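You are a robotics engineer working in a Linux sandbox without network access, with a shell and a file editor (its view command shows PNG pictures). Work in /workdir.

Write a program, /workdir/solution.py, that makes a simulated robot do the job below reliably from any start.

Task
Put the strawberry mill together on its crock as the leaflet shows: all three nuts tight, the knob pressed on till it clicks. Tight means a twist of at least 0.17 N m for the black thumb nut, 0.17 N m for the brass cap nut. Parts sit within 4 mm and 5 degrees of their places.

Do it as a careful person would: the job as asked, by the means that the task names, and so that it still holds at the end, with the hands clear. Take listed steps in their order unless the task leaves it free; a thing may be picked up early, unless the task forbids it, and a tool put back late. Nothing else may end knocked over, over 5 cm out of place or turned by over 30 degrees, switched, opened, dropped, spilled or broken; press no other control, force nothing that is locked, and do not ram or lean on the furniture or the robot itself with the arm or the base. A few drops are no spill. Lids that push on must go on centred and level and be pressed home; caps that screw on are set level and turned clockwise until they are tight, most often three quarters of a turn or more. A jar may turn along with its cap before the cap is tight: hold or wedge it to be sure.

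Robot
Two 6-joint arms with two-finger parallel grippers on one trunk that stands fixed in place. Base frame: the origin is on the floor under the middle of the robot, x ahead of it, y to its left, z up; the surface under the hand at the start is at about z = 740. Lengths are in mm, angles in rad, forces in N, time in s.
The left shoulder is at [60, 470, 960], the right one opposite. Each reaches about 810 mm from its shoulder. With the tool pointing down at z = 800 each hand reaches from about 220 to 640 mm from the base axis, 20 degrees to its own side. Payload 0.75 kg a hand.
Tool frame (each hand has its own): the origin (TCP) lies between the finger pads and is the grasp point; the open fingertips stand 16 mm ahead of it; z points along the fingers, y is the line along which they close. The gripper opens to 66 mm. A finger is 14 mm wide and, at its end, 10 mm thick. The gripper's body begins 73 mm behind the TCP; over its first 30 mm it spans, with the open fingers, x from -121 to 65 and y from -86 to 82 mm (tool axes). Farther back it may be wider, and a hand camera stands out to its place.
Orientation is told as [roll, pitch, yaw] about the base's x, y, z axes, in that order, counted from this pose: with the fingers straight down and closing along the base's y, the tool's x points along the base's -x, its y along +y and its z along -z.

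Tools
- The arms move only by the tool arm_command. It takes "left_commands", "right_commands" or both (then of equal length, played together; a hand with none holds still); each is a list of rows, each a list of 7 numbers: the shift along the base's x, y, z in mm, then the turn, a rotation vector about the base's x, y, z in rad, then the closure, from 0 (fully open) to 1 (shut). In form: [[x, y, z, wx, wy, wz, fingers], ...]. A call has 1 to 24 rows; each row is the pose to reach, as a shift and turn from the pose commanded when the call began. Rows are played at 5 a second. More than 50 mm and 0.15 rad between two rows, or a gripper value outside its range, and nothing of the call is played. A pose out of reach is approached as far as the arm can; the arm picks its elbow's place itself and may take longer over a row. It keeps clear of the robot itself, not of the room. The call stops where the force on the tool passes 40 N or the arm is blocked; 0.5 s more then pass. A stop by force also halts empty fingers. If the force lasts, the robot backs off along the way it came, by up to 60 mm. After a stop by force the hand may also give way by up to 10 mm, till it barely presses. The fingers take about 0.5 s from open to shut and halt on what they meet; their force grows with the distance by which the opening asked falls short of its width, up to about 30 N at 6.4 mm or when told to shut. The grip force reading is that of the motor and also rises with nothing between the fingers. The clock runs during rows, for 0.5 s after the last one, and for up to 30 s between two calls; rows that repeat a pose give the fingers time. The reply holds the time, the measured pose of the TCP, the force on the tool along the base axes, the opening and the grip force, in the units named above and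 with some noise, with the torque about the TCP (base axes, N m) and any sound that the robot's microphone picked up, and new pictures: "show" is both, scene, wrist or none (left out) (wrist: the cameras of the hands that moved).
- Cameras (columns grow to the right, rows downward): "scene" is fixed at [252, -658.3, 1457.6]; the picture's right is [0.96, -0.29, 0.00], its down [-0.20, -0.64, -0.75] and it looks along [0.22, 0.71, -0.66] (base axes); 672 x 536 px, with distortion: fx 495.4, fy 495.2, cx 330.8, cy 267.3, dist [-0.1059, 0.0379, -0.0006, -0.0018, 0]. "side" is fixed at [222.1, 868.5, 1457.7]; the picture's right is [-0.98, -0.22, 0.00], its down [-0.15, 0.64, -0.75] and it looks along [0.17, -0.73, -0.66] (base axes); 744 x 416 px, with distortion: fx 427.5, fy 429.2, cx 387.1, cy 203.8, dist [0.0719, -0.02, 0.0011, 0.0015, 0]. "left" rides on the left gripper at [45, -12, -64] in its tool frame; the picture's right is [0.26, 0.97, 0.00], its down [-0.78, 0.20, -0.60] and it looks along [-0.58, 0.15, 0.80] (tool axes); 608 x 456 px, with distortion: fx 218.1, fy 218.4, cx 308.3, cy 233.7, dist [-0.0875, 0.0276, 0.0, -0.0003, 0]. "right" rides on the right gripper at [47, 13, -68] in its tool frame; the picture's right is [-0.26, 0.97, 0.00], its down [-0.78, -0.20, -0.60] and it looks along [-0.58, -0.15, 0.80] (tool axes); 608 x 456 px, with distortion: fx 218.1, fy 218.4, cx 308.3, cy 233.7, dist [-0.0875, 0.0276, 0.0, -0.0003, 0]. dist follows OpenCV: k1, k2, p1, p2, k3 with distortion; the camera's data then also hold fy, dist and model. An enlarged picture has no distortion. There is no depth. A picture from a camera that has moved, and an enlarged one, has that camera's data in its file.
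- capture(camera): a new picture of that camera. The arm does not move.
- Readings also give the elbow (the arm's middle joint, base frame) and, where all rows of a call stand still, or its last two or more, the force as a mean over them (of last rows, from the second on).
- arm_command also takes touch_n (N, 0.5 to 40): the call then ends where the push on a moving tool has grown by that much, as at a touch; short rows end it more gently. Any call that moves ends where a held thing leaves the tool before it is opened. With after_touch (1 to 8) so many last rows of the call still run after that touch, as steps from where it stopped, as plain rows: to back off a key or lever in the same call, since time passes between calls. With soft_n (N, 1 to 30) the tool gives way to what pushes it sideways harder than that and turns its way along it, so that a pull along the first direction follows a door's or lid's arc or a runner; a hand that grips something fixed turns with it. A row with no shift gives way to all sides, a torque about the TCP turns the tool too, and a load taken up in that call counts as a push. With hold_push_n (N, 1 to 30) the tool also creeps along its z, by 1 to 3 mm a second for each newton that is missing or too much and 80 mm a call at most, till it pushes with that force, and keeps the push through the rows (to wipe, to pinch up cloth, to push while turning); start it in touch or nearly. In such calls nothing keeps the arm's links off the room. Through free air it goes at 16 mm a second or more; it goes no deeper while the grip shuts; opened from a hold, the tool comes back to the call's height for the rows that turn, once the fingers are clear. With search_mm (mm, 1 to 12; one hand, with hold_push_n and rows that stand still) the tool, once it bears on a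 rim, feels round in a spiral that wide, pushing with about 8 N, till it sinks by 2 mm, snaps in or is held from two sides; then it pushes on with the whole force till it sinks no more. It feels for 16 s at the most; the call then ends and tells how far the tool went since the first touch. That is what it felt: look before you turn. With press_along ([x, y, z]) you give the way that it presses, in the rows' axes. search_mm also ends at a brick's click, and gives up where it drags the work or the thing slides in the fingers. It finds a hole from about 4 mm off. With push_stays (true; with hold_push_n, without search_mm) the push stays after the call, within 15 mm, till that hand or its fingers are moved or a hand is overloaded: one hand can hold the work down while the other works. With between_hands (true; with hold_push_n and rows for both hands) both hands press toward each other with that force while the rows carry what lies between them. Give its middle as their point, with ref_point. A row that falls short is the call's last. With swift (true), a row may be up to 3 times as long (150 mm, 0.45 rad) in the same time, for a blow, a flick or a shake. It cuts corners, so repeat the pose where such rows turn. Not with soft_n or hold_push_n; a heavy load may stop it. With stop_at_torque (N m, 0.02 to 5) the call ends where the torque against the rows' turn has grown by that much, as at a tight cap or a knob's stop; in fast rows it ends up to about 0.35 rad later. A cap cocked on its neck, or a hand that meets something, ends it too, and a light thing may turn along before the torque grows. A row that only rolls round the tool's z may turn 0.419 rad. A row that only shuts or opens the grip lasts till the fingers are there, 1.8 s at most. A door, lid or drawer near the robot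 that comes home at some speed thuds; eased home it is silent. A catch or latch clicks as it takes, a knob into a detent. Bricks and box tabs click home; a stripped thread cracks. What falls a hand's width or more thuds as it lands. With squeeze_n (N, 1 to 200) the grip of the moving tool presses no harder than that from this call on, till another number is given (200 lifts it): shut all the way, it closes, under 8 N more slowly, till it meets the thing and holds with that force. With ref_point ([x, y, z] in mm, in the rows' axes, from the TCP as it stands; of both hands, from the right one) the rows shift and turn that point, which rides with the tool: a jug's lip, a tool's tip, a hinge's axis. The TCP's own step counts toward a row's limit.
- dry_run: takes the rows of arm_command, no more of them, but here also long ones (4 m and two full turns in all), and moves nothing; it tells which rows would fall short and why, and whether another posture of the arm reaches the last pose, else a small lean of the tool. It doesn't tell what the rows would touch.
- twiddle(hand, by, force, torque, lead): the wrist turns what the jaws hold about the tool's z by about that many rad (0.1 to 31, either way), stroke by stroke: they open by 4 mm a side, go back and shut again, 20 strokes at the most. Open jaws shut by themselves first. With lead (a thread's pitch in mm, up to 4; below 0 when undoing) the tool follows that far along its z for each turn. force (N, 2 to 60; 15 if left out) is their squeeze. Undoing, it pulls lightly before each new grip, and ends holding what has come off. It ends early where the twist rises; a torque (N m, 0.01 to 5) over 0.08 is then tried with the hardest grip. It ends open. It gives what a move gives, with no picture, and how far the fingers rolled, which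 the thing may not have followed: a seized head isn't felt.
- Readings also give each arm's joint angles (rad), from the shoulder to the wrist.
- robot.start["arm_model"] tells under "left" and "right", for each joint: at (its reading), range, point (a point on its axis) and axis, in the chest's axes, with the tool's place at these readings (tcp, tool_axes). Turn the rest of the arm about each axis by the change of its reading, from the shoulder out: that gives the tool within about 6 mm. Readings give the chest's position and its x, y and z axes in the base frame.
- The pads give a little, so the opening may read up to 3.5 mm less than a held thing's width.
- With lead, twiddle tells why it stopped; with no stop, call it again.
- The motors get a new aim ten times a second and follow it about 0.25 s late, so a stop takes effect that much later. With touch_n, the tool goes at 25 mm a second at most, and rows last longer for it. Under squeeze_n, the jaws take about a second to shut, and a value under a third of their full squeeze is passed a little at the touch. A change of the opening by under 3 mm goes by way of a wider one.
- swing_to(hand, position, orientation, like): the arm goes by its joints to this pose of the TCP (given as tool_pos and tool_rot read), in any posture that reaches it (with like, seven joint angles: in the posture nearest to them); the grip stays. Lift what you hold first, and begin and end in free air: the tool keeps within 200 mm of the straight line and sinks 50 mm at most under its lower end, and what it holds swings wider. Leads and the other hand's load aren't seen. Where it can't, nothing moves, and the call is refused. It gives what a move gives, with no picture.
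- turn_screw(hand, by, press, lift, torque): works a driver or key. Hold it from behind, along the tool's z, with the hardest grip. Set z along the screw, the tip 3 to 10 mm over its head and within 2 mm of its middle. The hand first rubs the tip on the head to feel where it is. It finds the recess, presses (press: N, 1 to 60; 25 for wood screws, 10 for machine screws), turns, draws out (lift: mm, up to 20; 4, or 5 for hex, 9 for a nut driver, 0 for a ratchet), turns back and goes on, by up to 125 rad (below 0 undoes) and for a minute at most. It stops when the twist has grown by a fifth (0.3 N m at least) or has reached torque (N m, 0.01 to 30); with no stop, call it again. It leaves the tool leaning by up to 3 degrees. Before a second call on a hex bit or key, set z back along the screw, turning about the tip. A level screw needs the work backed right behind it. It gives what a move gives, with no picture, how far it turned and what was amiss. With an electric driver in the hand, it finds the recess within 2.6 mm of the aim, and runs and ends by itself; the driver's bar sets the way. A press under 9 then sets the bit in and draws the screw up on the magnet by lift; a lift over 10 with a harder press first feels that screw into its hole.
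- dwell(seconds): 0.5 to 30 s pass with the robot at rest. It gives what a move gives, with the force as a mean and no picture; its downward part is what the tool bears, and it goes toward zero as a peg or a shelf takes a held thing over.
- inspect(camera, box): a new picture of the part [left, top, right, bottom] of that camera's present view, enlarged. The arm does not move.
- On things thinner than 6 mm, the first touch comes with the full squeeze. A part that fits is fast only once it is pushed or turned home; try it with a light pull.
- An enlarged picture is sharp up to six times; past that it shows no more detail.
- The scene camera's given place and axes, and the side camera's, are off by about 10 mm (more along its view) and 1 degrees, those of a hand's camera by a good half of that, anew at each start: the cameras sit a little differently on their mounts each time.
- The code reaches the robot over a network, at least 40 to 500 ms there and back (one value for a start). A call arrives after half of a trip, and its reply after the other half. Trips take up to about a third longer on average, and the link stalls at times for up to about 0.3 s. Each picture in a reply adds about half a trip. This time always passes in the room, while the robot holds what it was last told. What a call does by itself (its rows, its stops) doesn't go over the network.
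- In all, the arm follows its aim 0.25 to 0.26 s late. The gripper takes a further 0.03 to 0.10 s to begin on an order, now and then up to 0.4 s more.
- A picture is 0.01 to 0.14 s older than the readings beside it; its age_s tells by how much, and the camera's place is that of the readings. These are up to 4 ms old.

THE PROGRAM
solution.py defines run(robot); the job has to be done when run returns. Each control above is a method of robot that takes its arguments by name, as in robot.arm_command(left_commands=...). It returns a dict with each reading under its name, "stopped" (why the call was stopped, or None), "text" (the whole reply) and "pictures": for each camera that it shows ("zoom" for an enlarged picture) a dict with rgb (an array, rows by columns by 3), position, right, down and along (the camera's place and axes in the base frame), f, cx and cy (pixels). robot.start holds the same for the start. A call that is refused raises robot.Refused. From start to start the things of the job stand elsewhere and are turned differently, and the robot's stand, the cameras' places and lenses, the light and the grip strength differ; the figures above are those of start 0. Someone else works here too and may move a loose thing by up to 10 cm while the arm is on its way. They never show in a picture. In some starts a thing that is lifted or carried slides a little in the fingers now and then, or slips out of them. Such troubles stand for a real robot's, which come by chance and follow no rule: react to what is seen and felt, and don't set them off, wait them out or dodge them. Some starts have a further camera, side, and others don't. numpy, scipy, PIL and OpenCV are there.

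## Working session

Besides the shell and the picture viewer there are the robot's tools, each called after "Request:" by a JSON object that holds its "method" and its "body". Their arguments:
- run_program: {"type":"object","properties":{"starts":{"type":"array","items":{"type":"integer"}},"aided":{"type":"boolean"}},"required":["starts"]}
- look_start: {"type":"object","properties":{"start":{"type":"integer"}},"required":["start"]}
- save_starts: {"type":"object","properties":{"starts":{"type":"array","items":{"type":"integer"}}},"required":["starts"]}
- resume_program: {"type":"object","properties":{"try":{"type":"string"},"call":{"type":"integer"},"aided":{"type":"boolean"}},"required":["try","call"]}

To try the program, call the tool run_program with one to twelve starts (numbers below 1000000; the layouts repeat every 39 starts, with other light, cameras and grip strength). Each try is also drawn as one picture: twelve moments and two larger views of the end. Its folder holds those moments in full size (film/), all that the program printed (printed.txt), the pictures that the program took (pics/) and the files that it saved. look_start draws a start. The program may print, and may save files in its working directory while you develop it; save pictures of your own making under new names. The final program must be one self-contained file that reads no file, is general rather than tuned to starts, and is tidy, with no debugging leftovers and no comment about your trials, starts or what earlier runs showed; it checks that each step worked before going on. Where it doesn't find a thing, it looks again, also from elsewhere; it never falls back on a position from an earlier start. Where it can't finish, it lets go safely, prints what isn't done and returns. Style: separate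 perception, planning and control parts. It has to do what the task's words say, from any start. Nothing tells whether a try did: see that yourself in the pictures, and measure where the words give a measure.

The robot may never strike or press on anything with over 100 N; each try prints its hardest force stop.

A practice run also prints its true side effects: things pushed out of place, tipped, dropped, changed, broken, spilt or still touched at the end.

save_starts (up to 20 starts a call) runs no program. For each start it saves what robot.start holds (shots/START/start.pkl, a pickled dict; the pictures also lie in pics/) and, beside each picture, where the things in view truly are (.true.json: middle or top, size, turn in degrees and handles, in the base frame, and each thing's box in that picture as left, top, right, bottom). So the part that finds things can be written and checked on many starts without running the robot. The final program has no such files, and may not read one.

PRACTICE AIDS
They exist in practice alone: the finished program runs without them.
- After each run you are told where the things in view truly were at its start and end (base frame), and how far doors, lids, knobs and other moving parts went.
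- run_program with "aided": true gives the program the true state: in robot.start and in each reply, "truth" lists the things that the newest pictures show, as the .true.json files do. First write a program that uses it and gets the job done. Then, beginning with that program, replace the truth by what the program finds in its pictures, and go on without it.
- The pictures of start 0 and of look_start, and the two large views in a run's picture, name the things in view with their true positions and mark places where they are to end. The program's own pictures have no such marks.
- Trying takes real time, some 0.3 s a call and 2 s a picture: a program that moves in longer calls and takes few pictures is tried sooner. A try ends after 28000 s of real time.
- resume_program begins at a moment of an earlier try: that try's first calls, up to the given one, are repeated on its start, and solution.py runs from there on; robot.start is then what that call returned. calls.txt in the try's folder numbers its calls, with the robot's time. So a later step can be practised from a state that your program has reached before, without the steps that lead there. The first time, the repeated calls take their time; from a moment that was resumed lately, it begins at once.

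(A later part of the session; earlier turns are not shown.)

```bash
cd /workdir; cat src/40_plan.py
```

```text
# =============================================================================
# Planning
# =============================================================================

TABLE = 740.0
TRAY_FLOOR = 4.0
TIP = 16.0              # how far the fingertips stand ahead of the TCP
FULL_GAP = 66.0
SET_DOWN_RISE = 25.0
HOVER = 45.0            # how far from a grasp the hand stops to look


class World:
    """Where everything stands."""

    def __init__(self):
        self.things = {}    # name -> Body; a held part is not among them
        self.table = None   # the edges of the known table top, as line equations

    def put(self, name, frame):
        self.things[name] = Body(SHAPES[name], frame)

    def frame(self, name):
        return self.things[name].frame

    def others(self, *names):
        return [body for name, body in self.things.items() if name not in names]

    def support(self, point):
        """The height of the table or the tray under a point."""
        trays = [body for name, body in self.things.items() if 'tray' in name]
        return TABLE + TRAY_FLOOR * any(np.all(np.abs(carry(inverse(t.frame), point)[:2]) < (160, 120)) for t in trays)

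    def floor_plan(self, *without):
        """What stands up from the table or a tray, seen from above, as a search tree."""
        points = np.vstack([carry(b.frame, b.shape.cloud(5.0)) for b in self.others(*without)])
        return cKDTree(points[points[:, 2] > TABLE + TRAY_FLOOR + 4, :2])

    def inside_table(self, points):
        """How far some points lie within the stretch of table that the things on it have shown."""
        return np.min(-points[..., :2] @ self.table[:, :2].T - self.table[:, 2], axis=-1)

    def note_table(self):
        points = np.vstack([carry(b.frame, b.shape.cloud(5.0)) for b in self.things.values()])
        self.table = ConvexHull(points[points[:, 2] < TABLE + 6, :2]).equations

    def clearance(self, cloud, without=(), most=20.0):
        """The least room left around some points, each with a radius."""
        points, radii = cloud[:, :3], cloud[:, 3]
        low, high, least = points.min(0), points.max(0), min(most, np.min(points[:, 2] - radii) - TABLE)
        for body in self.others(*without):
            tree = body.shape.surface()
            centre = carry(body.frame, (tree.mins + tree.maxes) / 2)
            if norm(centre - np.clip(centre, low, high)) < norm(tree.maxes - tree.mins) / 2 + most:
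                least = min(least, np.min(body.distances(points, most + 8) - radii))
        return least


def box_cloud(low, high, spacing):
    axes = [np.linspace(a, b, int((b - a) / spacing) + 2) for a, b in zip(low, high)]
    points = np.stack(np.meshgrid(*axes), -1).reshape(-1, 3)
    return points[np.any((points == low) | (points == high), axis=1)]


def with_radius(points, radius):
    return np.c_[points, np.broadcast_to(radius, len(points))]


def finger_cloud(shape):
    fine, coarse = shape.cloud(2.5), shape.cloud(6.0)
    return np.vstack([with_radius(fine[fine[:, 2] > -8], 0.4), with_radius(coarse[coarse[:, 2] <= -8], 2.0)])


FINGER_CLOUDS = {side: finger_cloud(shape) for side, shape in FINGERS.items()}
PALM_CLOUD = with_radius(np.vstack([box_cloud((-26, -86, -105), (26, 86, -73), 10),
                                    box_cloud((-121, -25, -115), (-26, 25, -73), 10),
                                    box_cloud((26, -32, -105), (65, 32, -66), 10),
                                    box_cloud((-32, -32, -230), (32, 32, -105), 16)]), 5.0)


def placed(frame, cloud):
    return np.c_[carry(frame, cloud[:, :3]), cloud[:, 3]]


def hand_cloud(gap):
    return np.vstack([PALM_CLOUD] + [cloud + (0, side * gap / 2, 0, 0) for side, cloud in FINGER_CLOUDS.items()])


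def part_cloud(name):
    shape = SHAPES[name]
    return with_radius(shape.cloud(max(3.0, 5 * shape.spacing)), 0.0)


def pointing(yaw, lean, sway=0.0):
    """The tool's axes when it leans out along a compass direction, its camera on the inner side."""
    return about_z(yaw) @ turn([sway, -lean, 0]) @ FINGERS_DOWN


class Grasp:
    """A way to hold a part: the tool's pose in the part's frame, and the part's width there."""

    def __init__(self, centre, yaw, lean, width, bite, cost=0.0, pad=2.5):
        axes = pointing(yaw, lean)
        lift = bite * (np.cos(lean) - 1) + 5 * abs(np.sin(lean))
        self.tool = pose(np.array(centre) + max(lift, 0) * UP - axes @ (pad, 0, TIP - bite), axes)
        self.width, self.lean, self.cost = width, lean, cost + 2.0 * lean ** 2


def grasps_of(name, upright=False):
    """The ways to hold a part that stands as it does in the mill."""
    around, both = np.arange(24) * 15 * DEG, (0, np.pi)
    leans = [0.0] if upright else np.array([0, 12, 24, 35, 45]) * DEG
    either = np.array([0, 12, 24, 35, 45, -12, -24]) * DEG
    if name == 'crock':
        return [Grasp((k * 91, 0, 102), yaw, lean, 43.8, 9) for k in (1, -1) for yaw in both for lean in either]
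    if name == 'hopper':
        return [Grasp((k * STUD_X, 0, 54.4), yaw + np.pi / 2, lean, 5.8, 5)
                for k in (1, -1) for yaw in both for lean in either]
    if name == 'bar':
        return [Grasp((0, 0, 3), yaw, lean, 26, bite, 0.1 / bite) for yaw in both for lean in either for bite in (6, 2)]
    if name == 'crank':
        return [Grasp((24, 0, 4.5), yaw, lean, 19.8, 3) for yaw in both for lean in either]
    height, width, bite = dict(sieve=(12, 11, 7), paddle=(42, 12, 10), nut=(9.5, 25, 4), cap=(11, 23, 5),
                               knob=(22, 22, 10))[name.split()[-1]]
    return [Grasp((0, 0, height), yaw, lean, width, bite, pad=2.5 * np.sin(lean)) for yaw in around for lean in leans]


def strain(arm, joints):
    """How awkward a posture is."""
    wrist = carry(arm.chain.forward(joints)[0], (0, 0, -WRIST_TO_TCP))
    return (max(0.0, norm(wrist - arm.shoulder) - 540) ** 2 / 4000 + 0.5 * joints[3] ** 2
            + 0.05 * joints[5] ** 2 + 3 * max(0.0, 0.7 - joints[4]) ** 2)


class Station:
    """A pose at which an arm can open or shut its fingers on a part."""

    def __init__(self, arm, tool, above, opening, cost):
        self.arm, self.tool, self.above, self.opening, self.cost = arm, tool, above, opening, cost


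class Transfer:
    """A part's way in one hand from where it is to a goal."""

    def __init__(self, name, grasp, pick, place, goal):
        self.name, self.grasp, self.pick, self.place, self.goal = name, grasp, pick, place, goal
        self.arm, self.cost = pick.arm, grasp.cost + pick.cost + place.cost


def within_reach(arm, tool):
    return norm(tool[:3, 3] - WRIST_TO_TCP * tool[:3, 2] - arm.shoulder) < ARM_STRETCH + 10


class Planner:
    """Chooses grasps, places and ways through the room."""

    def __init__(self, world, arms):
        self.world, self.arms = world, arms

    def station(self, arm, name, frame, grasp, rise=None):
        """Check a grasp on a part at frame.  The hand comes along its fingers, or straight down from rise."""
        tool = frame @ grasp.tool
        above = tool @ pose((0, 0, -HOVER)) if rise is None else shifted(tool, rise * UP)
        postures = []
        for stop in (tool, above, shifted(tool, 25 * UP)):
            postures.append(arm.calibration.joints_for(stop))
            if postures[-1] is None:
                return None
        best, part = None, Body(SHAPES[name], frame)
        for extra in (22, 14, 8, 5):
            opening = min(grasp.width + extra, FULL_GAP)
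            cloud = placed(tool, hand_cloud(opening))
            room = np.min(part.distances(cloud[:, :3], 12) - cloud[:, 3])
            around = self.world.clearance(cloud, [name])
            if min(room, around) < 0.3:
                continue
            beside = self.world.clearance(cloud + (0, 0, 4, 0), [name])
            cost = 0.3 * max(0.0, 4.5 - beside) ** 2 + (4 / extra) ** 2
            if best is None or cost < best.cost:
                best = Station(arm, tool, above, opening, cost)
            if beside > 4.5:
                break
        if best is not None:
            best.cost += max(strain(arm, joints) for joints in postures)
        return best

    def transfer(self, name, start, goals, rise, upright=False, limit=np.inf):
        """The best way to bring a part from start to one of the goals in one go, or None."""
        best = None
        for arm in self.arms:
            places = {}
            for grasp in sorted(grasps_of(name, upright), key=lambda g: g.cost):
                if grasp.cost > limit:
                    break
                if not any(within_reach(arm, goal @ grasp.tool) for goal in goals):
                    continue
                pick = self.station(arm, name, start, grasp)
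                for goal in goals if pick and grasp.cost + pick.cost < limit else ():
                    key = np.round(goal @ grasp.tool + 1e-4, 2).tobytes()
                    if key not in places:
                        places[key] = self.station(arm, name, goal, grasp, rise)
                    if places[key] and grasp.cost + pick.cost + places[key].cost < limit:
                        best = Transfer(name, grasp, pick, places[key], goal)
                        limit = best.cost - 0.02
        return best

    def spots(self, name, near):
        """Free places for a part, those with the least of near(point) first."""
        plan, footprint = self.world.floor_plan(name), part_cloud(name)[::7, :3]
        mill = self.world.frame('crock')[:2, 3]
        grid = [np.array([x, y, TABLE]) for x in range(200, 700, 15) for y in range(-600, 600, 15)]
        grid = [p for p in grid if self.world.inside_table(p) > 10 and plan.query(p[:2])[0] > 35]
        found = []
        for point in sorted(grid, key=lambda p: near(p) + max(0.0, 190 - norm(p[:2] - mill))):
            frames = [standing(*point[:2], self.world.support(point), yaw) for yaw in np.arange(12) * 30 * DEG]
            frames = [f for f in frames if plan.query(carry(f, footprint)[:, :2])[0].min() > 18
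                      and self.world.inside_table(carry(f, footprint)).min() > -15]
            if frames and all(norm(point - other) > 40 for other in found):
                found.append(point)
                yield frames

    def relay(self, name, goals, rise, upright, limit=np.inf):
        """The first leg of the best way to bring a part to a goal by way of a free spot, or None."""
        start, best = self.world.frame(name), None
        giver, taker = (min(self.arms, key=lambda arm: norm(frame[:3, 3] - arm.shoulder)) for frame in (start, goals[0]))

        def awkward(point):
            return max(0.0, norm((point - taker.shoulder)[:2]) - 530) * (3 if upright else 1) + max(
                0.0, norm((point - giver.shoulder)[:2]) - 530) + 0.1 * norm(point - start[:3, 3])

        for count, frames in enumerate(itertools.islice(self.spots(name, awkward), 12)):
            for choice in [[frame] for frame in frames] if name in ('bar', 'crank') else [frames]:
                second = self.transfer(name, choice[0], goals, rise, upright, limit)
                first = second and self.transfer(name, start, choice, SET_DOWN_RISE, limit=limit - second.cost)
                if first:
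                    best, limit = first, first.cost + second.cost - 0.1
            if best and (count > 2 or limit < 1):
                break
        return best

    def route(self, arm, goal):
        """Joint waypoints to a tool pose: up, across and down, no higher than need be.  None if there are none."""
        cloud = hand_cloud(arm.gap)
        if arm.held:
            cloud = np.vstack([cloud, placed(arm.grip, part_cloud(arm.held))])

        def room(joints):
            return self.world.clearance(placed(arm.calibration.tool(joints), cloud), most=16)

        def raised(tool, height):
            for inward in (0, 20, 40, 70) if height > 40 else (0,):
                pull = inward * unit((arm.shoulder - tool[:3, 3]) * (1, 1, 0))
                joints = arm.calibration.joints_for(shifted(tool, height * UP + pull))
                if joints is not None:
                    return joints
            return None

        def passable(a, b, ends):
            span = difference(arm.calibration.tool(a), arm.calibration.tool(b), arm.calibration.tool(a)[:3, 3])
            length = norm(span[:3]) + 150 * np.abs(a - b).max()
            shares = np.linspace(0, 1, int(length / 18) + 2)
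            for share in shares[np.argsort(np.abs(shares - 0.5))]:
                allowed = min(14, ends[0] + 0.2 * share * length, ends[1] + 0.2 * (1 - share) * length)
                if room(a + share * (b - a)) < allowed - 1:
                    return False
            return True

        end = arm.calibration.joints_for(goal)
        if end is None:
            return None
        rooms = room(arm.joints), room(end)
        for up, down in sorted(itertools.product((0, 25, 60, 100, 150, 200), repeat=2), key=sum):
            first, last = raised(arm.tool, up) if up else arm.joints, raised(goal, down) if down else end
            if (first is not None and last is not None
                    and passable(first, last, (14 if up else rooms[0], 14 if down else rooms[1]))
                    and (not up or passable(arm.joints, first, (rooms[0], min(14, rooms[0]))))
                    and (not down or passable(last, end, (min(14, rooms[1]), rooms[1])))):
                return [first] * bool(up) + [last] * bool(down) + [end]
        return None

    def viewpoint(self, arm, point, distance=170.0, lean=10 * DEG, sway=0.0, roll=0.0):
        """A free tool pose from which the camera sees a point beyond the fingertips, or None."""
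        for back, extra in itertools.product((0, 40, 80), np.arange(0, 60, 5) * DEG):
            axes = pointing(bearing(point - arm.shoulder), lean + extra, sway) @ about_z(-roll)
            tool = pose(point - axes @ (-10, arm.calibration.mount[1, 3], distance + back), axes)
            if arm.calibration.joints_for(tool) is not None and self.world.clearance(placed(tool, hand_cloud(FULL_GAP))) > 15:
                return tool
        return None
```

```bash
cd /workdir; cat src/50_arm.py src/60_job.py
```

```text
# =============================================================================
# Control
# =============================================================================

STIFFNESS = np.array([43, 265, 227, 10.4, 37, 10.4])        # of the joints, N m per rad
DROOP = np.array([0, 22, 11, 0, 0, 0]) * 1e-3               # how far each joint hangs below its aim
LEAST_STEP = np.array([0.3, 1.5, 1.5, 0.6, 0.3, 0.8]) * 1e-3


class Friction:
    """How far each joint's aim must lead for it to move, learnt by a Kalman filter as the arm moves."""
    USUAL = np.array([4.5, 13, 5, 2.5, 1.5, 4.5]) * 1e-3
    SCATTER = np.array([0.8, 3, 4, 1, 4, 1]) * 1e-3

    def __init__(self):
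        self.band = self.USUAL.copy()
        self.lead = np.zeros(6)
        self.doubt = np.array([np.diag([0.01, band / 3]) ** 2 for band in self.band])

    def forget(self):
        self.lead = np.zeros(6)
        self.doubt[:, 0, 0] += 0.02 ** 2

    def learn(self, last_leg, travel):
        """Take in a move through free air."""
        self.doubt[:, 0, 0] += (0.1 * self.SCATTER + 8 * travel * self.SCATTER) ** 2
        self.doubt[:, 1, 1] += (0.02 * self.band) ** 2
        for k in range(6):
            slid = abs(last_leg[k]) > 1.5 * self.SCATTER[k]
            if slid or abs(self.lead[k]) > self.band[k]:
                way = np.array([1, np.sign(last_leg[k] if slid else self.lead[k])])
                gain = self.doubt[k] @ way / (way @ self.doubt[k] @ way + self.SCATTER[k] ** 2)
                offset, wider = gain * (self.lead[k] - way[1] * self.band[k])
                self.lead[k] -= offset
                self.band[k] = np.clip(self.band[k] + wider, 0.4 * self.USUAL[k], 2.2 * self.USUAL[k])
                self.doubt[k] -= np.outer(gain, way @ self.doubt[k])


class Link:
    """The robot, and its latest readings."""

    def __init__(self, robot):
        self.robot = robot
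        self.readings = dict(robot.start)

    def call(self, control, **arguments):
        reply = getattr(self.robot, control)(**arguments)
        self.readings.update(reply)
        return reply


class Arm:
    """One arm, moved joint by joint so that friction and softness are allowed for."""

    def __init__(self, link, side):
        self.link, self.side = link, side
        start = link.robot.start
        chest = pose(start['chest position'], Rotation.from_matrix(np.transpose(start['chest axes'])).as_matrix())
        self.chain = Chain(start['arm_model'][side], chest)
        self.calibration = Calibration(self.chain)
        self.lens = Picture(start['pictures'][side])
        self.calibration.note_mount(self.read_tool, self.lens.told)
        self.shoulder = self.chain.shoulder
        self.friction = Friction()
        self.closure = 0.0
        self.held, self.grip = None, None   # the part in the fingers, and its pose in the tool's frame
        self.joints = self.reading('joint angles')[self.chain.used]
        self.take_readings()

    def reading(self, name):
        return np.array(self.link.readings[f'{self.side}_{name}'])

    @property
    def read_tool(self):
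        return pose(self.reading('tool_pos'), Rotation.from_euler('xyz', self.reading('tool_rot')).as_matrix() @ FINGERS_DOWN)

    @property
    def tool(self):
        return self.calibration.tool(self.joints)

    @property
    def gap(self):
        return float(self.reading('finger_gap'))

    def take_readings(self, read_tool=None):
        coarse = self.reading('joint angles')[self.chain.used]
        exact = self.chain.solve(self.read_tool if read_tool is None else read_tool, coarse)
        joints = coarse if exact is None else exact
        self.friction.lead = self.friction.lead + self.joints - joints
        self.joints = joints

    def photograph(self, points=None):
        """A picture from the hand's camera, enlarged to some points if they are given."""
        if points is None:
            picture = Picture(self.link.call('capture', camera=self.side)['pictures'][self.side])
        else:
            self.lens.frame = self.tool @ self.calibration.mount
            size = np.array([self.lens.width, self.lens.height])
            pixels = np.clip(self.lens.project(points), 0, size)
            half = np.maximum(np.ptp(pixels, axis=0) / 2 + 6, size / 12)
            middle = np.clip((pixels.min(0) + pixels.max(0)) / 2, size / 12, size - size / 12)
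            box = [int(v) for v in np.r_[np.maximum(middle - half, 0), np.minimum(middle + half, size)]]
            picture = Picture(self.link.call('inspect', camera=self.side, box=box)['pictures']['zoom'])
        self.calibration.note_mount(self.read_tool, picture.told)
        self.take_readings(picture.told @ inverse(self.calibration.told_mount))
        picture.joints, picture.frame = self.joints, self.tool @ self.calibration.mount
        return picture

    def send(self, changes, free=True, step=40.0, **options):
        """Change the joints' aims by each of the given amounts in turn; True unless the robot stopped.

        A row moves the tool by step mm at the most, and the motion starts and ends gently.
        """
        start, before = self.joints - DROOP + self.friction.lead, self.joints
        corners = start + np.vstack([np.zeros(6), changes])
        path = np.vstack([corners[:1]] + [np.linspace(a, b, int(np.abs(a - b).max() / 0.05) + 2)[1:]
                                          for a, b in zip(corners, corners[1:])])
        frames = [self.chain.forward(joints)[0] for joints in path]
        legs = [difference(a, b, a[:3, 3]) for a, b in zip(frames, frames[1:])]
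        covered = np.cumsum([0] + [max(norm(d[:3]), norm(d[3:]) * min(step / 0.135, 300), 1e-6) for d in legs])
        marks = [0.0]
        while marks[-1] < covered[-1]:
            marks.append(marks[-1] + min(step, 10 + 0.8 * marks[-1], 1.5 + 0.55 * (covered[-1] - marks[-1])))
        aims = [self.chain.forward(np.array([np.interp(mark, covered, column) for column in path.T]))[0] for mark in marks]
        for first in range(0, len(aims) - 1, 24):
            base = aims[first]
            rows = [[*map(float, difference(base, aim, base[:3, 3])), self.closure] for aim in aims[first + 1:first + 25]]
            reply = self.link.call('arm_command', **{f'{self.side}_commands': rows}, **options)
            if reply['stopped']:
                break
        self.take_readings()
        moved = self.joints - before
        self.friction.lead = self.friction.lead + changes[-1]
        if reply['stopped']:
            self.friction.forget()
        elif free:
            self.friction.learn(moved if len(changes) == 1 else moved - changes[-2] + np.sign(moved) * self.friction.band,
                                np.abs(moved[:5]).max())
        return not reply['stopped']

    def follow(self, waypoints, force=None, **options):
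        """Go through some joint readings, with the aims leading by the friction's band and by a force at the end."""
        changes, last = [], self.joints
        for joints in waypoints:
            effort = np.zeros(6) if force is None or joints is not waypoints[-1] else self.lead_for(force)
            way = joints - last + effort
            lead = np.sign(way) * self.friction.band * (np.abs(way) > LEAST_STEP)
            changes.append(joints - self.joints + effort + lead - self.friction.lead)
            last = joints
        return self.send(changes, **options)

    def line(self, goal):
        """Joint readings along the straight way to a tool pose, or None."""
        tool, joints, waypoints = self.tool, self.joints, []
        way = difference(tool, goal, tool[:3, 3])
        count = int(max(norm(way[:3]) / 30, norm(way[3:]) / 0.12)) + 1
        for k in range(count):
            joints = self.calibration.joints_for(move_about(tool[:3, 3], way * (k + 1) / count) @ tool, joints)
            if joints is None:
                return None
            waypoints.append(joints)
        return waypoints

    def glide(self, goal, **options):
        waypoints = self.line(goal)
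        return waypoints is not None and self.follow(waypoints, **options)

    def settle(self, goal, point=(0, 0, 12.0), within=0.4, height=1.5, tries=8):
        """Bring the tool to a pose, and a point that rides with it very near its place.

        The big joints stick, so the wrist alone makes up the last millimetres.
        """
        wrist = (0, 0, -WRIST_TO_TCP)
        for _ in range(tries):
            tool = self.tool
            centre = carry(tool, point)
            error = difference(tool, goal, centre)
            if norm(carry(goal, wrist)[:2] - carry(tool, wrist)[:2]) > 2.5 + within or abs(error[2]) > height:
                self.glide(goal, step=15)
            elif norm(error[:2]) > within or abs(error[5]) > 0.2 * DEG + within / 100:
                weights = np.array([1, 1, 0.2, 10, 10, 100])
                jacobian = self.chain.jacobian(self.joints, centre)[:, 3:] * weights[:, None]
                self.follow([self.joints + np.r_[0, 0, 0, np.linalg.lstsq(jacobian, error * weights, rcond=None)[0]]])
            else:
                return True
        return False

    def lead_for(self, force):
        """How far the aims must run ahead of the joints for the tool to push with a force."""
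        return self.chain.jacobian(self.joints, self.tool[:3, 3])[:3].T @ force / 1000 / STIFFNESS

    def ease(self):
        """Stop pushing on whatever the tool touches."""
        return self.follow([self.joints], free=False, step=10)

    def roll_to(self, angle, **options):
        """Turn the last joint alone; whatever push the other joints give stays."""
        return self.send([np.eye(6)[5] * (angle - self.joints[5] - self.friction.lead[5])], free=False, **options)

    def set_gap(self, gap, **options):
        self.closure = float(np.clip(1 - gap / FULL_GAP, 0, 1))
        self.send([np.zeros(6)], free=False, **options)


# =============================================================================
# Skills
# =============================================================================

class Setback(Exception):
    """A step did not go as planned."""


def levelled(name, frame):
    """The pose of a part that is known to stand upright, about the same middle."""
    return turned_about(frame, carry(frame, SHAPES[name].middle), turn_between(frame[:3, 2], UP))


class Workshop:
    """The two arms in their world, and the skills that all steps share."""

    def __init__(self, robot):
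        self.link = Link(robot)
        self.left, self.right = self.arms = [Arm(self.link, side) for side in ('left', 'right')]
        self.world = World()
        self.planner = Planner(self.world, self.arms)

    def other(self, arm):
        return self.right if arm is self.left else self.left

    def travel(self, arm, goal):
        waypoints = self.planner.route(arm, goal)
        if waypoints is None:
            raise Setback('there is no free way for the hand')
        for joints in waypoints:
            if not arm.follow([joints]):
                raise Setback('the hand met something on its way')

    def park(self, arm):
        outward = 0.1 * np.sign(arm.shoulder[1])
        rest = pose(arm.shoulder + 260 * heading(outward) + 50 * UP, pointing(outward, 0.1))
        if norm(arm.tool[:3, 3] - rest[:3, 3]) > 40:
            self.travel(arm, rest)

    def sight(self, arm, bodies, doubt, blockers=(), picture=None):
        """Take a close picture of some bodies and find them in it."""
        if picture is None:
            points = np.vstack([carry(b.frame, b.shape.edges[::5, :3]) for b in bodies])
            picture = arm.photograph(np.vstack([points + way for way in np.vstack([np.eye(3), -np.eye(3)]) * doubt.shift]))
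        fit = locate(picture, bodies, fingers_at(arm.tool, arm.gap) + list(blockers), doubt)
        fit.picture = picture
        return fit

    def pick(self, name, grasp, station):
        arm = station.arm
        self.park(self.other(arm))
        arm.set_gap(station.opening)
        self.travel(arm, station.above)
        frame = self.world.frame(name)
        for doubt, back in ((Doubt(12, 6, 2 * DEG, 5 * DEG), 14), (Doubt(4, 3, 1 * DEG, 2 * DEG), 0)):
            fit = self.sight(arm, [Body(SHAPES[name], frame)], doubt)
            if fit.score < 0.3:
                raise Setback(f'the {name} is not where it was')
            frame = levelled(name, fit.move @ frame)
            goal = frame @ grasp.tool @ pose((0, 0, -back))
            arm.settle(goal, within=1.5 if back else 0.8, height=3 if back else 1.0)
            log('at', back, (difference(arm.tool, goal, goal[:3, 3]) * SIX).round(1))  #dev
        before = arm.tool
        arm.set_gap(0)
        log('shut', arm.gap, grasp.width, (difference(before, arm.tool, goal[:3, 3]) * SIX).round(1))  #dev
        if not -4.5 < arm.gap - grasp.width < 2.5:
            raise Setback(f'the fingers missed the {name}')
        arm.held, arm.grip = name, inverse(arm.tool) @ frame
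        del self.world.things[name]
        arm.glide(shifted(arm.tool, 25 * UP), step=15)
        self.check_grip(arm, Doubt(4, 3, 5 * DEG, 5 * DEG))

    def check_grip(self, arm, doubt):
        tool = arm.tool
        fit = self.sight(arm, [Body(SHAPES[arm.held], tool @ arm.grip)], doubt)
        if fit.score < 0.4:
            fit = self.sight(arm, [Body(SHAPES[arm.held], tool @ arm.grip)], Doubt(15, 10, 20 * DEG, 8 * DEG), picture=fit.picture)
        if fit.score < 0.3:
            raise Setback(f'the {arm.held} is not in the fingers')
        arm.grip = inverse(arm.tool) @ fit.move @ tool @ arm.grip
        log('grip', arm.gap, arm.grip[:3, 3], turn_of(arm.grip[:3, :3] @ FINGERS_DOWN) / DEG)  #dev

    def height(self, arm, seat):
        """How far the held part is above its seat."""
        return float((inverse(seat) @ arm.tool @ arm.grip)[2, 3])

    def lower(self, arm, seat, force=3.0, step=5.0):
        """Lower the held part towards its seat till it rests on something."""
        pressing = False
        while True:
            before = self.height(arm, seat)
            goal = seat @ pose((0, 0, before - (1.5 if pressing else step))) @ inverse(arm.grip)
            arm.glide(goal, step=8, free=False, force=-force * UP if pressing else None)
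            height = self.height(arm, seat)
            log('down', pressing, err(arm, seat), arm.reading('contact_force'))  #dev
            if (pressing and before - height < 0.7) or height < -8:
                return height
            pressing = before - height < step / 2

    def set_down(self, transfer):
        arm = transfer.arm
        self.travel(arm, shifted(transfer.goal, SET_DOWN_RISE * UP) @ inverse(arm.grip))
        self.check_grip(arm, Doubt(4, 3, 5 * DEG, 5 * DEG))
        arm.glide(shifted(transfer.goal, 5 * UP) @ inverse(arm.grip), step=12)
        self.lower(arm, transfer.goal, 1.5)
        self.release(arm, transfer.place.opening)

    def release(self, arm, opening):
        name, frame = arm.held, arm.tool @ arm.grip
        arm.ease()
        arm.set_gap(opening)
        arm.held = None
        self.world.put(name, frame)
        arm.glide(shifted(arm.tool, 12 * UP) @ pose((0, 0, -20)), step=15)

    def fix_on(self, arm, peg, rolls):
        """The pose of an upright peg, from pictures taken with the hand rolled to each of the given angles."""
        point, seen = peg.middle, 0
        information, push = np.diag(np.array([8, 8, 1.5]) ** -2.0), np.zeros(3)
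        for roll in rolls:
            arm.roll_to(roll)
            fit = self.sight(arm, [peg], Doubt(5, 1), [Body(SHAPES[arm.held], arm.tool @ arm.grip)])
            if fit.score > 0.35:
                found = carry(fit.move, point)
                ray = unit(found - fit.picture.eye)
                across = (np.eye(3) - np.outer(ray, ray)) / 0.25 ** 2
                information, push, seen = information + across, push + across @ (found - point), seen + 1
        if not seen:
            raise Setback(f'the place for the {arm.held} is not to be seen')
        return shifted(peg.frame, np.linalg.solve(information, push))
```

```bash
cd /workdir; for f in harness help e1 e10 e12 e13 k1 off; do echo "#### $f"; cat dev/$f.py; done
```

```text
#### harness


import pickle, traceback, os, sys, time
np.set_printoptions(linewidth=200,suppress=True,precision=2)
NAMES={'stoneware crock':'crock','mill hopper':'hopper','sieve disc':'sieve','mill paddle':'paddle','red bridge bar':'bar','mill crank':'crank','black thumb nut':'nut','brass cap nut':'cap','red crank knob':'knob','yellow hopper tray':'left tray','yellow crank tray':'right tray','mill leaflet':'leaflet'}
SIX=np.array([1,1,1,57.3,57.3,57.3])
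def true_frame(t):
    F=standing(t['centre'][0],t['centre'][1],t['foot_top_z'][0],t['yaw']*DEG)
    if 'tray' in t['name']: return F@standing(0,0,0,np.pi/2)
    if 'leaflet' in t['name']: return F@standing(0,0,0,np.pi/2)@pose([-96,0,0])
    return F@pose([-26.7,0,0]) if t['name']=='mill crank' else F
LOG=open('log.txt','w')
def log(*a): print(f'[{REC.count()}]',*[(round(x,2) if isinstance(x,float) else x) for x in a],file=LOG,flush=True)
class Recorder:
    def __init__(s,robot,offset=0):
        s._r=robot; s.start=robot.start; s.Refused=robot.Refused; s.log=[('start',{},s._strip(robot.start))]; s.offset=offset; s.truth=robot.start.get('truth',[])
    def count(s): return s.offset+len(s.log)-1
    def _strip(s,r):
        r=dict(r); r['pictures']={k:{a:b for a,b in p.items() if a!='rgb'} for k,p in r.get('pictures',{}).items()}
        return r
    def __getattr__(s,name):
        def f(**k):
            r=getattr(s._r,name)(**k); s.log.append((name,k,s._strip(r)))
            if r.get('truth'): s.truth=r['truth']
            if r.get('stopped'): log('STOPPED',name,r['stopped'])
            for l in r['text'].split('\n'):
                if 'sound' in l or 'heard' in l: log('SOUND',l)
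            return r
        return f
    def save(s): pickle.dump(s.log,open('rec.pkl','wb'))
def overlay(pic,bodies=(),blockers=(),text=''):
    im=(255*(pic.rgb[:,:,::-1]/255.)**0.75).astype(np.uint8)
    if len(bodies):
        P=visible_edges(pic,bodies,blockers,300)[:,:3]
        for u,v in np.round(pic.project(P)).astype(int): im[min(v,im.shape[0]-1),max(u-1,0):u+1]=(0,255,0)
    cv2.putText(im,text,(3,14),0,.5,(0,0,0),3); cv2.putText(im,text,(3,14),0,.5,(255,255,255),1)
    return im
def shape_name(shape):
    return next((n for n,s in SHAPES.items() if s is shape),None) or ('finger',next(k for k,s in FINGERS.items() if s is shape))
_locate=locate
def locate(picture,bodies,blockers,doubt,**k):
    t=time.process_time(); fit=_locate(picture,bodies,blockers,doubt,**k); names='+'.join(shape_name(b.shape) for b in bodies)
    d=difference(np.eye(4),fit.move,bodies[0].middle)*SIX
    log('locate',names,fit.score,fit.count,d.round(1),time.process_time()-t)
    tag=f'fit{REC.count():04d}_{names}'
    while os.path.exists(tag+'.jpg'): tag+='_'
    cv2.imwrite(tag+'.jpg',overlay(picture,[b.moved(fit.move) for b in bodies],blockers,f'{REC.count()} {names} {fit.score:.2f} {fit.count}'),[1,92])
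    pickle.dump(dict(pic={k:v for k,v in vars(picture).items() if k not in('_tones','rgb')},png=cv2.imencode('.png',picture.rgb)[1].tobytes(),bodies=[(shape_name(b.shape),b.frame) for b in bodies],blockers=[(shape_name(b.shape),b.frame) for b in blockers],doubt=vars(doubt),move=fit.move,score=fit.score),open(tag+'.pkl','wb'))
    return fit
def snapshot(job,tag):
    plain=lambda o,skip:{k:v for k,v in vars(o).items() if k not in skip}
    pickle.dump(dict(call=REC.count(),start=FIRST,readings={k:v for k,v in job.link.readings.items() if k!='pictures'},
        job=plain(job,('link','left','right','arms','world','planner')),
        world=plain(job.world,('things',)),things={n:b.frame for n,b in job.world.things.items()},
        arms=[(plain(a,('link','chain','calibration','lens','friction')),plain(a.calibration,('chain',))) for a in job.arms],friction=[vars(a.friction) for a in job.arms]),open(f'ck_{tag}.pkl','wb'))
    log('checkpoint',tag)
def begin(robot,cls,resume=None):
    global REC,FIRST
    if resume is None:
        REC=Recorder(robot); FIRST={k:v for k,v in robot.start.items() if k!='pictures'}; FIRST['pictures']={k:{**p,'rgb':np.zeros_like(p['rgb'][:,:,:1])} for k,p in robot.start['pictures'].items() if k in('left','right')}
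        return cls(REC)
    ck=pickle.load(open(f'/workdir/runs/{resume[0]}/ck_{resume[1]}.pkl','rb')); FIRST=ck['start']
    REC=Recorder(robot,ck['call']); now=robot.start; REC.start=FIRST; job=cls(REC)
    job.link.readings.update(ck['readings']); job.link.readings.update(now)
    vars(job).update(ck['job']); vars(job.world).update(ck['world'])
    for n,F in ck['things'].items(): job.world.put(n,F)
    for a,(d,c) in zip(job.arms,ck['arms']): vars(a).update(d); vars(a.calibration).update(c); a.take_readings()
    for a,f in zip(job.arms,ck.get('friction',())): vars(a.friction).update(f)
    return job
def truths(name=None):
    return [(NAMES[t['name']],t['centre'],t.get('yaw'),t.get('tilt'),t.get('foot_top_z')) for t in REC.truth if t['name'] in NAMES and (name is None or NAMES[t['name']] in name)]
def side_shot(camera='scene',point=None,half=60):
    """a zoomed picture from a fixed camera, for the developer's eyes"""
    d=json.load(open(f'/workdir/start0/pics/000_{camera}.json')); d['rgb']=np.zeros((9,9,3)); px=Picture(d).project(np.array(point,float))
    r=REC.inspect(camera=camera,box=[int(px[0]-half),int(px[1]-half*.75),int(px[0]+half),int(px[1]+half*.75)])
    cv2.imwrite(f'fit{REC.count():04d}_{camera}.jpg',overlay(Picture(r['pictures']['zoom']),text=str(REC.count())))
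def err(A,seat):
    F=A.tool@A.grip; return (difference(seat,F,seat[:3,3])*SIX).round(1)
MOVES=open('moves.txt','w'); _follow=Arm.follow
def follow(self,waypoints,**k):
    q=self.joints; l=self.friction.lead.copy(); r=_follow(self,waypoints,**k); f=lambda v:' '.join(f'{x*1000:6.1f}' for x in v)
    print(REC.count(),self.side[0],'F' if k.get('free',True) else 'c',len(waypoints),'want',f(waypoints[-1]-q),'| miss',f(self.joints-waypoints[-1]),'| lead',f(self.friction.lead),'| band',f(self.friction.band),file=MOVES,flush=True); return r
Arm.follow=follow
import json
def run(robot):
    try: main(robot)
    except Exception: print(traceback.format_exc()[-700:]); log(traceback.format_exc())
    finally: REC.save()
#### help

SEATS={'hopper':('crock',pose((0,0,60))),'sieve':('hopper',pose((0,0,3))),'paddle':('sieve',pose((0,0,3))),'bar':('hopper',pose((0,0,48.6))),
 'nut':('hopper',pose((86.2,0,54.6))),'second nut':('hopper',pose((-86.2,0,54.6))),'crank':('paddle',standing(0,0,52,0)),'cap':('paddle',pose((0,0,59.6))),'knob':('crank',pose((54.3,0,7.6)))}
def goals_for(job,name):
    base,rel=SEATS[name]; F=job.world.frame(base)@rel
    n=2 if name in('hopper','bar') else 6 if name=='crank' else 24
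    return [F@standing(0,0,0,k*2*np.pi/n) for k in range(n)]
def mill_look(job,A,mill,doubt):
    W=job.world; held=[Body(SHAPES[A.held],A.tool@A.grip)] if A.held else []
    fit=job.sight(A,[W.things[n] for n in mill],doubt,held+[W.things[n] for n in job.mill if n not in mill])
    for n in mill: W.put(n,fit.move@W.frame(n))
    return fit.move
def fetch(job,name,rise,upright=False,goals=None):
    W=job.world; goals=goals or goals_for(job,name)
    while True:
        t=time.process_time(); T=job.planner.transfer(name,W.frame(name),goals,rise,upright,2.0)
        direct=T is not None
        if not direct: T=job.planner.relay(name,goals,rise,upright)
        g,pick,place,goal,A=T.grasp,T.pick,T.place,T.goal,T.arm
        log('plan',name,direct,A.side,T.cost,g.lean/DEG,pick.opening,place.opening,time.process_time()-t,goal[:3,3],yaw_of(goal)/DEG)
        try: job.pick(name,g,pick)
        except Setback as e:
            if 'where it was' not in str(e): raise
            REC.capture(camera='scene'); c=[true_frame(t) for t in REC.truth if NAMES.get(t['name'])==name.split()[-1] and 'size' in t]
            c=[F for F in c if all(norm(F[:3,3]-b.frame[:3,3])>15 for b in W.others(name))]; log('refind',[F[:3,3] for F in c]); W.put(name,c[0]); continue
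        if direct: break
        job.set_down(T); log(truths(name.split()[-1]),W.frame(name)[:3,3])
    job.travel(A,shifted(goal,rise*UP)@inverse(A.grip))
    job.check_grip(A,Doubt(4,3,5*DEG,5*DEG))
    goal=mill_look(job,A,job.mill,Doubt(8,5,1*DEG,2*DEG))@goal
    job.goal,job.opening=goal,place.opening
    return A,goal,place
def brief(r): return [l for l in r['text'].split('\n') if not l.startswith(('left_','right_','chest','time'))]
def raw(A,**k):
    r=A.link.call('arm_command',**{f'{A.side}_commands':[[0,0,0,0,0,0,A.closure]]*k.pop('n',3)},**k); A.take_readings(); A.friction.forget()
    log('raw',k,brief(r)); return r
def approach(job,A,goal,h,target):
    A.settle(shifted(goal,(h+4)*UP)@inverse(A.grip),A.grip[:3,3],1); log(err(A,goal))
    job.check_grip(A,Doubt(3,2,2*DEG,2*DEG)); goal=mill_look(job,A,target,Doubt(4,3,1*DEG,2*DEG))@goal
    A.settle(shifted(goal,h*UP)@inverse(A.grip),A.grip[:3,3],0.5); log(err(A,goal)); job.goal=goal
    return goal
#### e1


def truth_world(job):
    nuts=0
    for t in json.load(open('/workdir/shots/0/pics/000_scene.true.json'))['things']+[dict(name='mill leaflet',centre=[779,7,873],yaw=-91,foot_top_z=[740,1005],size=1)]:
        if t['name'] in NAMES and 'size' in t:
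            n=NAMES[t['name']]
            if n=='nut': n=['nut','second nut'][nuts]; nuts+=1
            job.world.put(n,true_frame(t))
def calibrate(job):
    W=job.world; S=[]; H=dict(crock=740,hopper=744,bar=756); first={n:W.frame(n) for n in H}
    for A in job.arms: job.park(A)
    for A in job.arms:
        sg=1 if A.side=='right' else -1; pics=[]
        for r,az,lean in((420,3,10),(560,8,20),(420,30,10),(580,38,22),(430,55,10)):
            az=sg*az*DEG; job.travel(A,pose(np.r_[(A.shoulder+r*heading(az))[:2],1010],pointing(az,lean*DEG))); pics.append(A.photograph())
        log(find_mount(A.calibration,pics,A.gap),A.calibration.errors[12:18])
        anchor='hopper' if sg<0 else 'bar'; n=0
        for name,dist,lean,sway,roll in((anchor,170,10,0,0),(anchor,150,30,0,0),(anchor,130,15,15,80),(anchor,130,15,-15,-80),(anchor,110,15,0,150),('crock',130,15,0,0),('crock',110,25,0,-sg*70)):
            G=job.planner.viewpoint(A,W.things[name].middle,dist,lean*DEG,sway*DEG,roll*DEG)
            if G is None: log('no view',name,lean,sway,roll); continue
            job.travel(A,G); log('arrive',(difference(A.tool,G,G[:3,3])*SIX).round(1))
            fit=job.sight(A,[W.things[name]],Doubt(45,20,7*DEG,9*DEG) if n<3 else Doubt(20,10,3*DEG,4*DEG)); n+=1
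            s=Sighting(A.calibration,fit.picture,name,fit.move@W.frame(name),fit); S.append(s)
            for k,F in adjust(S,H).items(): W.put(k,F)
        job.park(A)
    log('misfits',[round(s.misfit) for s in S])
    for n in H: log(n,difference(first[n],W.frame(n),first[n][:3,3])*SIX)
def main(robot):
    job=begin(robot,Workshop); truth_world(job); calibrate(job); snapshot(job,'cal')
    W=job.world; A=job.left
    best=min(((job.planner.station(A,'crock',W.frame('crock'),g),g) for g in grasps_of('crock')),key=lambda x:x[0].cost+x[1].cost if x[0] else 1e9)
    st,g=best; log(st.cost,st.opening,g.lean/DEG,st.tool)
    A.set_gap(st.opening); job.travel(A,st.above); log('arrive',(difference(A.tool,st.above,st.above[:3,3])*SIX).round(1))
    fit=job.sight(A,[W.things['crock']],Doubt(10,5,1.5*DEG,3*DEG)); F=fit.move@W.frame('crock'); G=F@g.tool
    A.glide(G,step=20); log('glide',(difference(A.tool,G,G[:3,3])*SIX).round(1)); log(A.settle(G,within=1)); log('settle',(difference(A.tool,G,G[:3,3])*SIX).round(1))
    A.set_gap(0); log('gap',A.gap,A.reading('finger_force'),A.reading('contact_force')); snapshot(job,'grip')
    side_shot('side',F[:3,3]+[0,0,90],50)
    T0=A.tool
    for dz in(3,6,10,14,18):
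        A.send([A.calibration.joints_for(shifted(T0,dz*UP),A.joints)-A.calibration.joints_for(T0,A.joints)-(A.calibration.joints_for(shifted(T0,(dz-3)*UP),A.joints)-A.calibration.joints_for(T0,A.joints))],free=False) if 0 else None
    # tow
    goal=standing(440,150,F[2,3],yaw_of(F)-20*DEG)@inverse(F)@T0
    way=difference(T0,goal,T0[:3,3])
    for k in range(1,7):
        G=move_about(T0[:3,3],way*k/6)@T0
        q=A.calibration.joints_for(G,A.joints); A.send([q-A.joints],free=False,step=10)
        log(k,(difference(A.tool,G,G[:3,3])*SIX).round(1),'lead',A.lead*1000,A.reading('contact_force'),A.gap)
    for k in range(3):
        q=A.calibration.joints_for(G,A.joints); A.send([q-A.joints],free=False,step=10)
        log(k,(difference(A.tool,G,G[:3,3])*SIX).round(1),'lead',A.lead*1000,A.reading('contact_force'),A.gap)
    side_shot('side',[440,150,830],50); log(truths('crock'))
    A.ease(); log('eased',(difference(A.tool,G,G[:3,3])*SIX).round(1),A.lead*1000)
    A.set_gap(62); log('open',(difference(A.tool,G,G[:3,3])*SIX).round(1),A.lead*1000)
    W.put('crock',G@inverse(T0)@F); A.glide(A.tool@pose([0,0,-50]),step=20)
    fit=job.sight(A,[W.things['crock']],Doubt(20,5,1.5*DEG,12*DEG)); F=fit.move@W.frame('crock'); W.put('crock',standing(*F[:2,3],740,yaw_of(F))); log(F,truths('crock'))
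    job.park(A); snapshot(job,'towed')
#### e10
def stud_shape():
    s=Shape(0.25); s.pin(2.9,0,8.2,0.9); return s
SHAPES['stud']=stud_shape()
def main(robot):
    job=begin(robot,Workshop,('024_start0','on')); W=job.world; A=job.left; goal=job.goal
    def state(s):
        F=carry(A.tool,(0,0,16))
        log(s,(F-goal[:3,3]).round(1),'tilt',(A.tool[:2,2]/DEG).round(1),'F',A.reading('contact_force').round(0),'Tz',A.reading('ft_torque')[2],A.gap,'roll',A.joints[5],'lead',(A.friction.lead*1000).round(0))
    def roll_to(q,**k):
        change=np.zeros(6); change[5]=q-A.joints[5]-A.friction.lead[5]; return A.send([change],free=False,**k)
    def look(nut):
        fit=job.sight(A,[Body(SHAPES['nut'],nut)],Doubt(5,3,1*DEG)); nut=levelled('nut',fit.move@nut)
        log('nut',(nut[:3,3]-goal[:3,3]).round(1),[(t[0],t[1],t[2],t[4][0]) for t in truths(['nut','crock']) if t[4][1]>800]); return nut,fit.score
    nut=A.tool@A.grip; A.held=None
    for k in range(7):
        tight=False; snapshot(job,f'stroke{k}')
        while A.joints[5]>-2.7:
            roll_to(max(A.joints[5]-(5.6 if k<1 else 0.7),-2.8)); state('roll')
            if A.friction.lead[5]<-0.028: tight=True; break
        if tight:
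            look(nut)
            for j in range(5): roll_to(A.joints[5]+A.friction.lead[5]-0.03); state('more')
        A.ease(); A.set_gap(40); state('open'); nut,score=look(nut)
        if tight or score<.3: break
        def over(h):
            R=turn_between(A.tool[:3,2],-UP)@A.tool[:3,:3]; return pose(nut[:3,3]+(h+16)*UP,R)
        A.glide(over(9)); roll_to(2.8); state('back'); nut,score=look(nut)
        if score<.3: break
        A.settle(over(6.5),within=.6,height=1.5); state('settled')
        A.set_gap(0); state('shut')
        if A.gap<20: break
    snapshot(job,'tight'); side_shot('side',goal[:3,3],30)
#### e12
def main(robot):
    job=begin(robot,Workshop,('021_start0','bar')); W=job.world; W.put('bar',goals_for(job,'bar')[0])
    def state(s): log(s,err(A,goal),A.reading('contact_force').round(0),A.reading('ft_torque')[2],A.gap)
    def look(r=22):
        p=A.photograph(goal[:3,3]+np.array([[r,r,r],[-r,-r,-5],[r,-r,0],[-r,r,0]])); cv2.imwrite(f'fit{REC.count():04d}_x.jpg',overlay(p)); log([(t[0],t[1],t[2],t[3],t[4][0]) for t in truths(['crank','paddle'])]); return p
    A,goal,place=fetch(job,'crank',28)
    log('grip',A.grip,'roll',A.joints[5])
    for h in(19,):
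        A.settle(shifted(goal,h*UP)@inverse(A.grip),A.grip[:3,3],1); state('hover'); job.check_grip(A,Doubt(3,2,2*DEG,2*DEG))
        goal=mill_look(job,A,['paddle'],Doubt(4,2,.4*DEG,10*DEG))@goal; state('hover'); look(14)
    A.settle(shifted(goal,11*UP)@inverse(A.grip),A.grip[:3,3],.3); state('near'); look(14); job.goal=goal
    snapshot(job,'crank_above')
    h=job.lower(A,goal,2,step=4); look(14); side_shot('side',goal[:3,3],30); side_shot('scene',goal[:3,3],30)
    if h>3:
        for a in(8,-8,16,-16,0):
            F=goal@standing(0,0,job.height(A,goal)-1,a*DEG); A.glide(F@inverse(A.grip),step=8,free=False,force=-2*UP); state(f'wiggle {a}'); look(14)
            if job.height(A,goal)<6: break
        h=job.lower(A,goal,3,step=4); look(14)
    snapshot(job,'crank_down')
#### e13
def main(robot):
    job=begin(robot,Workshop,('027_start0','crank_down')); W=job.world; A=job.left
    job.release(A,job.opening); log(truths(['crank','paddle'])); mill_look(job,A,['crank'],Doubt(4,3,2*DEG,5*DEG)); job.mill.append('crank')
    log('rel',difference(np.eye(4),inverse(W.frame('paddle'))@W.frame('crank'),np.array([0,0,52]))*SIX,truths(['crank','paddle']))
    A,goal,place=fetch(job,'cap',42,True)
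    def state(s):
        F=carry(A.tool,(0,0,16))
        log(s,(F-goal[:3,3]).round(1),'tilt',(A.tool[:2,2]/DEG).round(1),'F',A.reading('contact_force').round(0),'Tz',A.reading('ft_torque')[2],A.gap,'roll',A.joints[5],'lead',(A.friction.lead*1000).round(0))
    def look(nut):
        fit=job.sight(A,[Body(SHAPES['cap'],nut)],Doubt(5,3,1*DEG)); nut=levelled('cap',fit.move@nut)
        log('cap',(nut[:3,3]-goal[:3,3]).round(1),[(t[0],t[2],t[3],t[4][0]) for t in truths(['cap','crank','sieve','crock'])]); return nut,fit.score
    g=job.fix_on(A,Body(SHAPES['thread'],levelled('cap',goal)),(-0.3,2.8)); log('fix',g[:3,3]-goal[:3,3],g[:3,3]); job.check_grip(A,Doubt(3,2,2*DEG,2*DEG))
    goal=standing(*g[:3,3],yaw_of(A.tool@A.grip)); job.goal=goal
    A.settle(shifted(goal,11*UP)@inverse(A.grip),A.grip[:3,3],.3); job.check_grip(A,Doubt(3,2,2*DEG,2*DEG)); A.settle(shifted(goal,11*UP)@inverse(A.grip),A.grip[:3,3],.3)
    h=job.lower(A,goal,3,step=4); nut,_=look(A.tool@A.grip); snapshot(job,'cap_on')
    if h>7: return
    A.held=None
    for k,press in enumerate((3,0,6,6,10,10,10,10,15,20)):
        snapshot(job,f'stroke{k}')
        if k and press: A.follow([A.joints],force=-press*UP,free=False,step=8)
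        state(f'pressed {press}')
        ok=A.roll_to(-2.8,stop_at_torque=0.25); state('rolled')
        A.ease(); A.set_gap(38); state('open')
        def over(h):
            R=turn_between(A.tool[:3,2],-UP)@A.tool[:3,:3]; return pose(nut[:3,3]+(h+16)*UP,R)
        A.glide(over(8)); A.roll_to(2.8); state('back'); nut,score=look(nut)
        if score<.3 or not ok: break
        A.settle(over(6),within=1,height=1.5)
        A.set_gap(0); state('shut')
        if A.gap<18: break
    snapshot(job,'end'); side_shot('side',goal[:3,3],30)
#### k1
exec(open('/workdir/dev/off.py').read())
# frame: crank's own
cap=hand_cloud(38)
for yaw,sg,label in((np.pi,1,'camera up/in?'),(0,-1,'other')):
  for lean in(35,40,45,50,55,60,65):
    g=Grasp((54,0,4.5),yaw,sg*lean*DEG,18,3); H=placed(g.tool,hand_cloud(34)); tree=cKDTree(H[:,:3]); row=[]
    for psi in range(0,360,15):
        T=pose((0,0,7.6+6+16),pointing(psi*DEG,0)); C=placed(T,cap); d,i=tree.query(C[:,:3]); row.append((d-C[:,3]-H[i,3]).min())
    print(label,lean,'tool x',g.tool[:3,0].round(1),'z',g.tool[:3,2].round(1),'low',round(H[:,2].min()),' '.join(f'{r:3.0f}' for r in row))
print(pointing(0,0))
job=offline('028','end')
for A in job.arms:
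  print(A.side)
  for d in(560,600,640,680,720,760,800):
    row=[]
    for lean in(45,50,55):
      for off in(0,20,40):
        az=0.9*(1 if A.side=='right' else -1); P=np.r_[(A.shoulder+d*heading(az))[:2],858]; F=pose(P,about_z(az+np.pi+off*DEG))
        q=A.calibration.joints_for(F@Grasp((54,0,4.5),np.pi,lean*DEG,18,3).tool); row.append('   -     ' if q is None else f'{q[3]:4.1f},{q[4]:4.2f}')
    print(d,' | '.join(row))
#### off
# offline: load a checkpoint without a robot
import os,glob; os.makedirs('/tmp/off',exist_ok=True); os.chdir('/tmp/off')
exec(open('/workdir/dev/lib.py').read()); exec(open('/workdir/dev/harness.py').read()); exec(open('/workdir/dev/help.py').read())
def offline(run,tag,cls=None):
    run=os.path.basename(glob.glob(f'/workdir/runs/{run}*')[0])
    class R: start={}; Refused=RuntimeError
    return begin(R,cls or Workshop,(run,tag))
```

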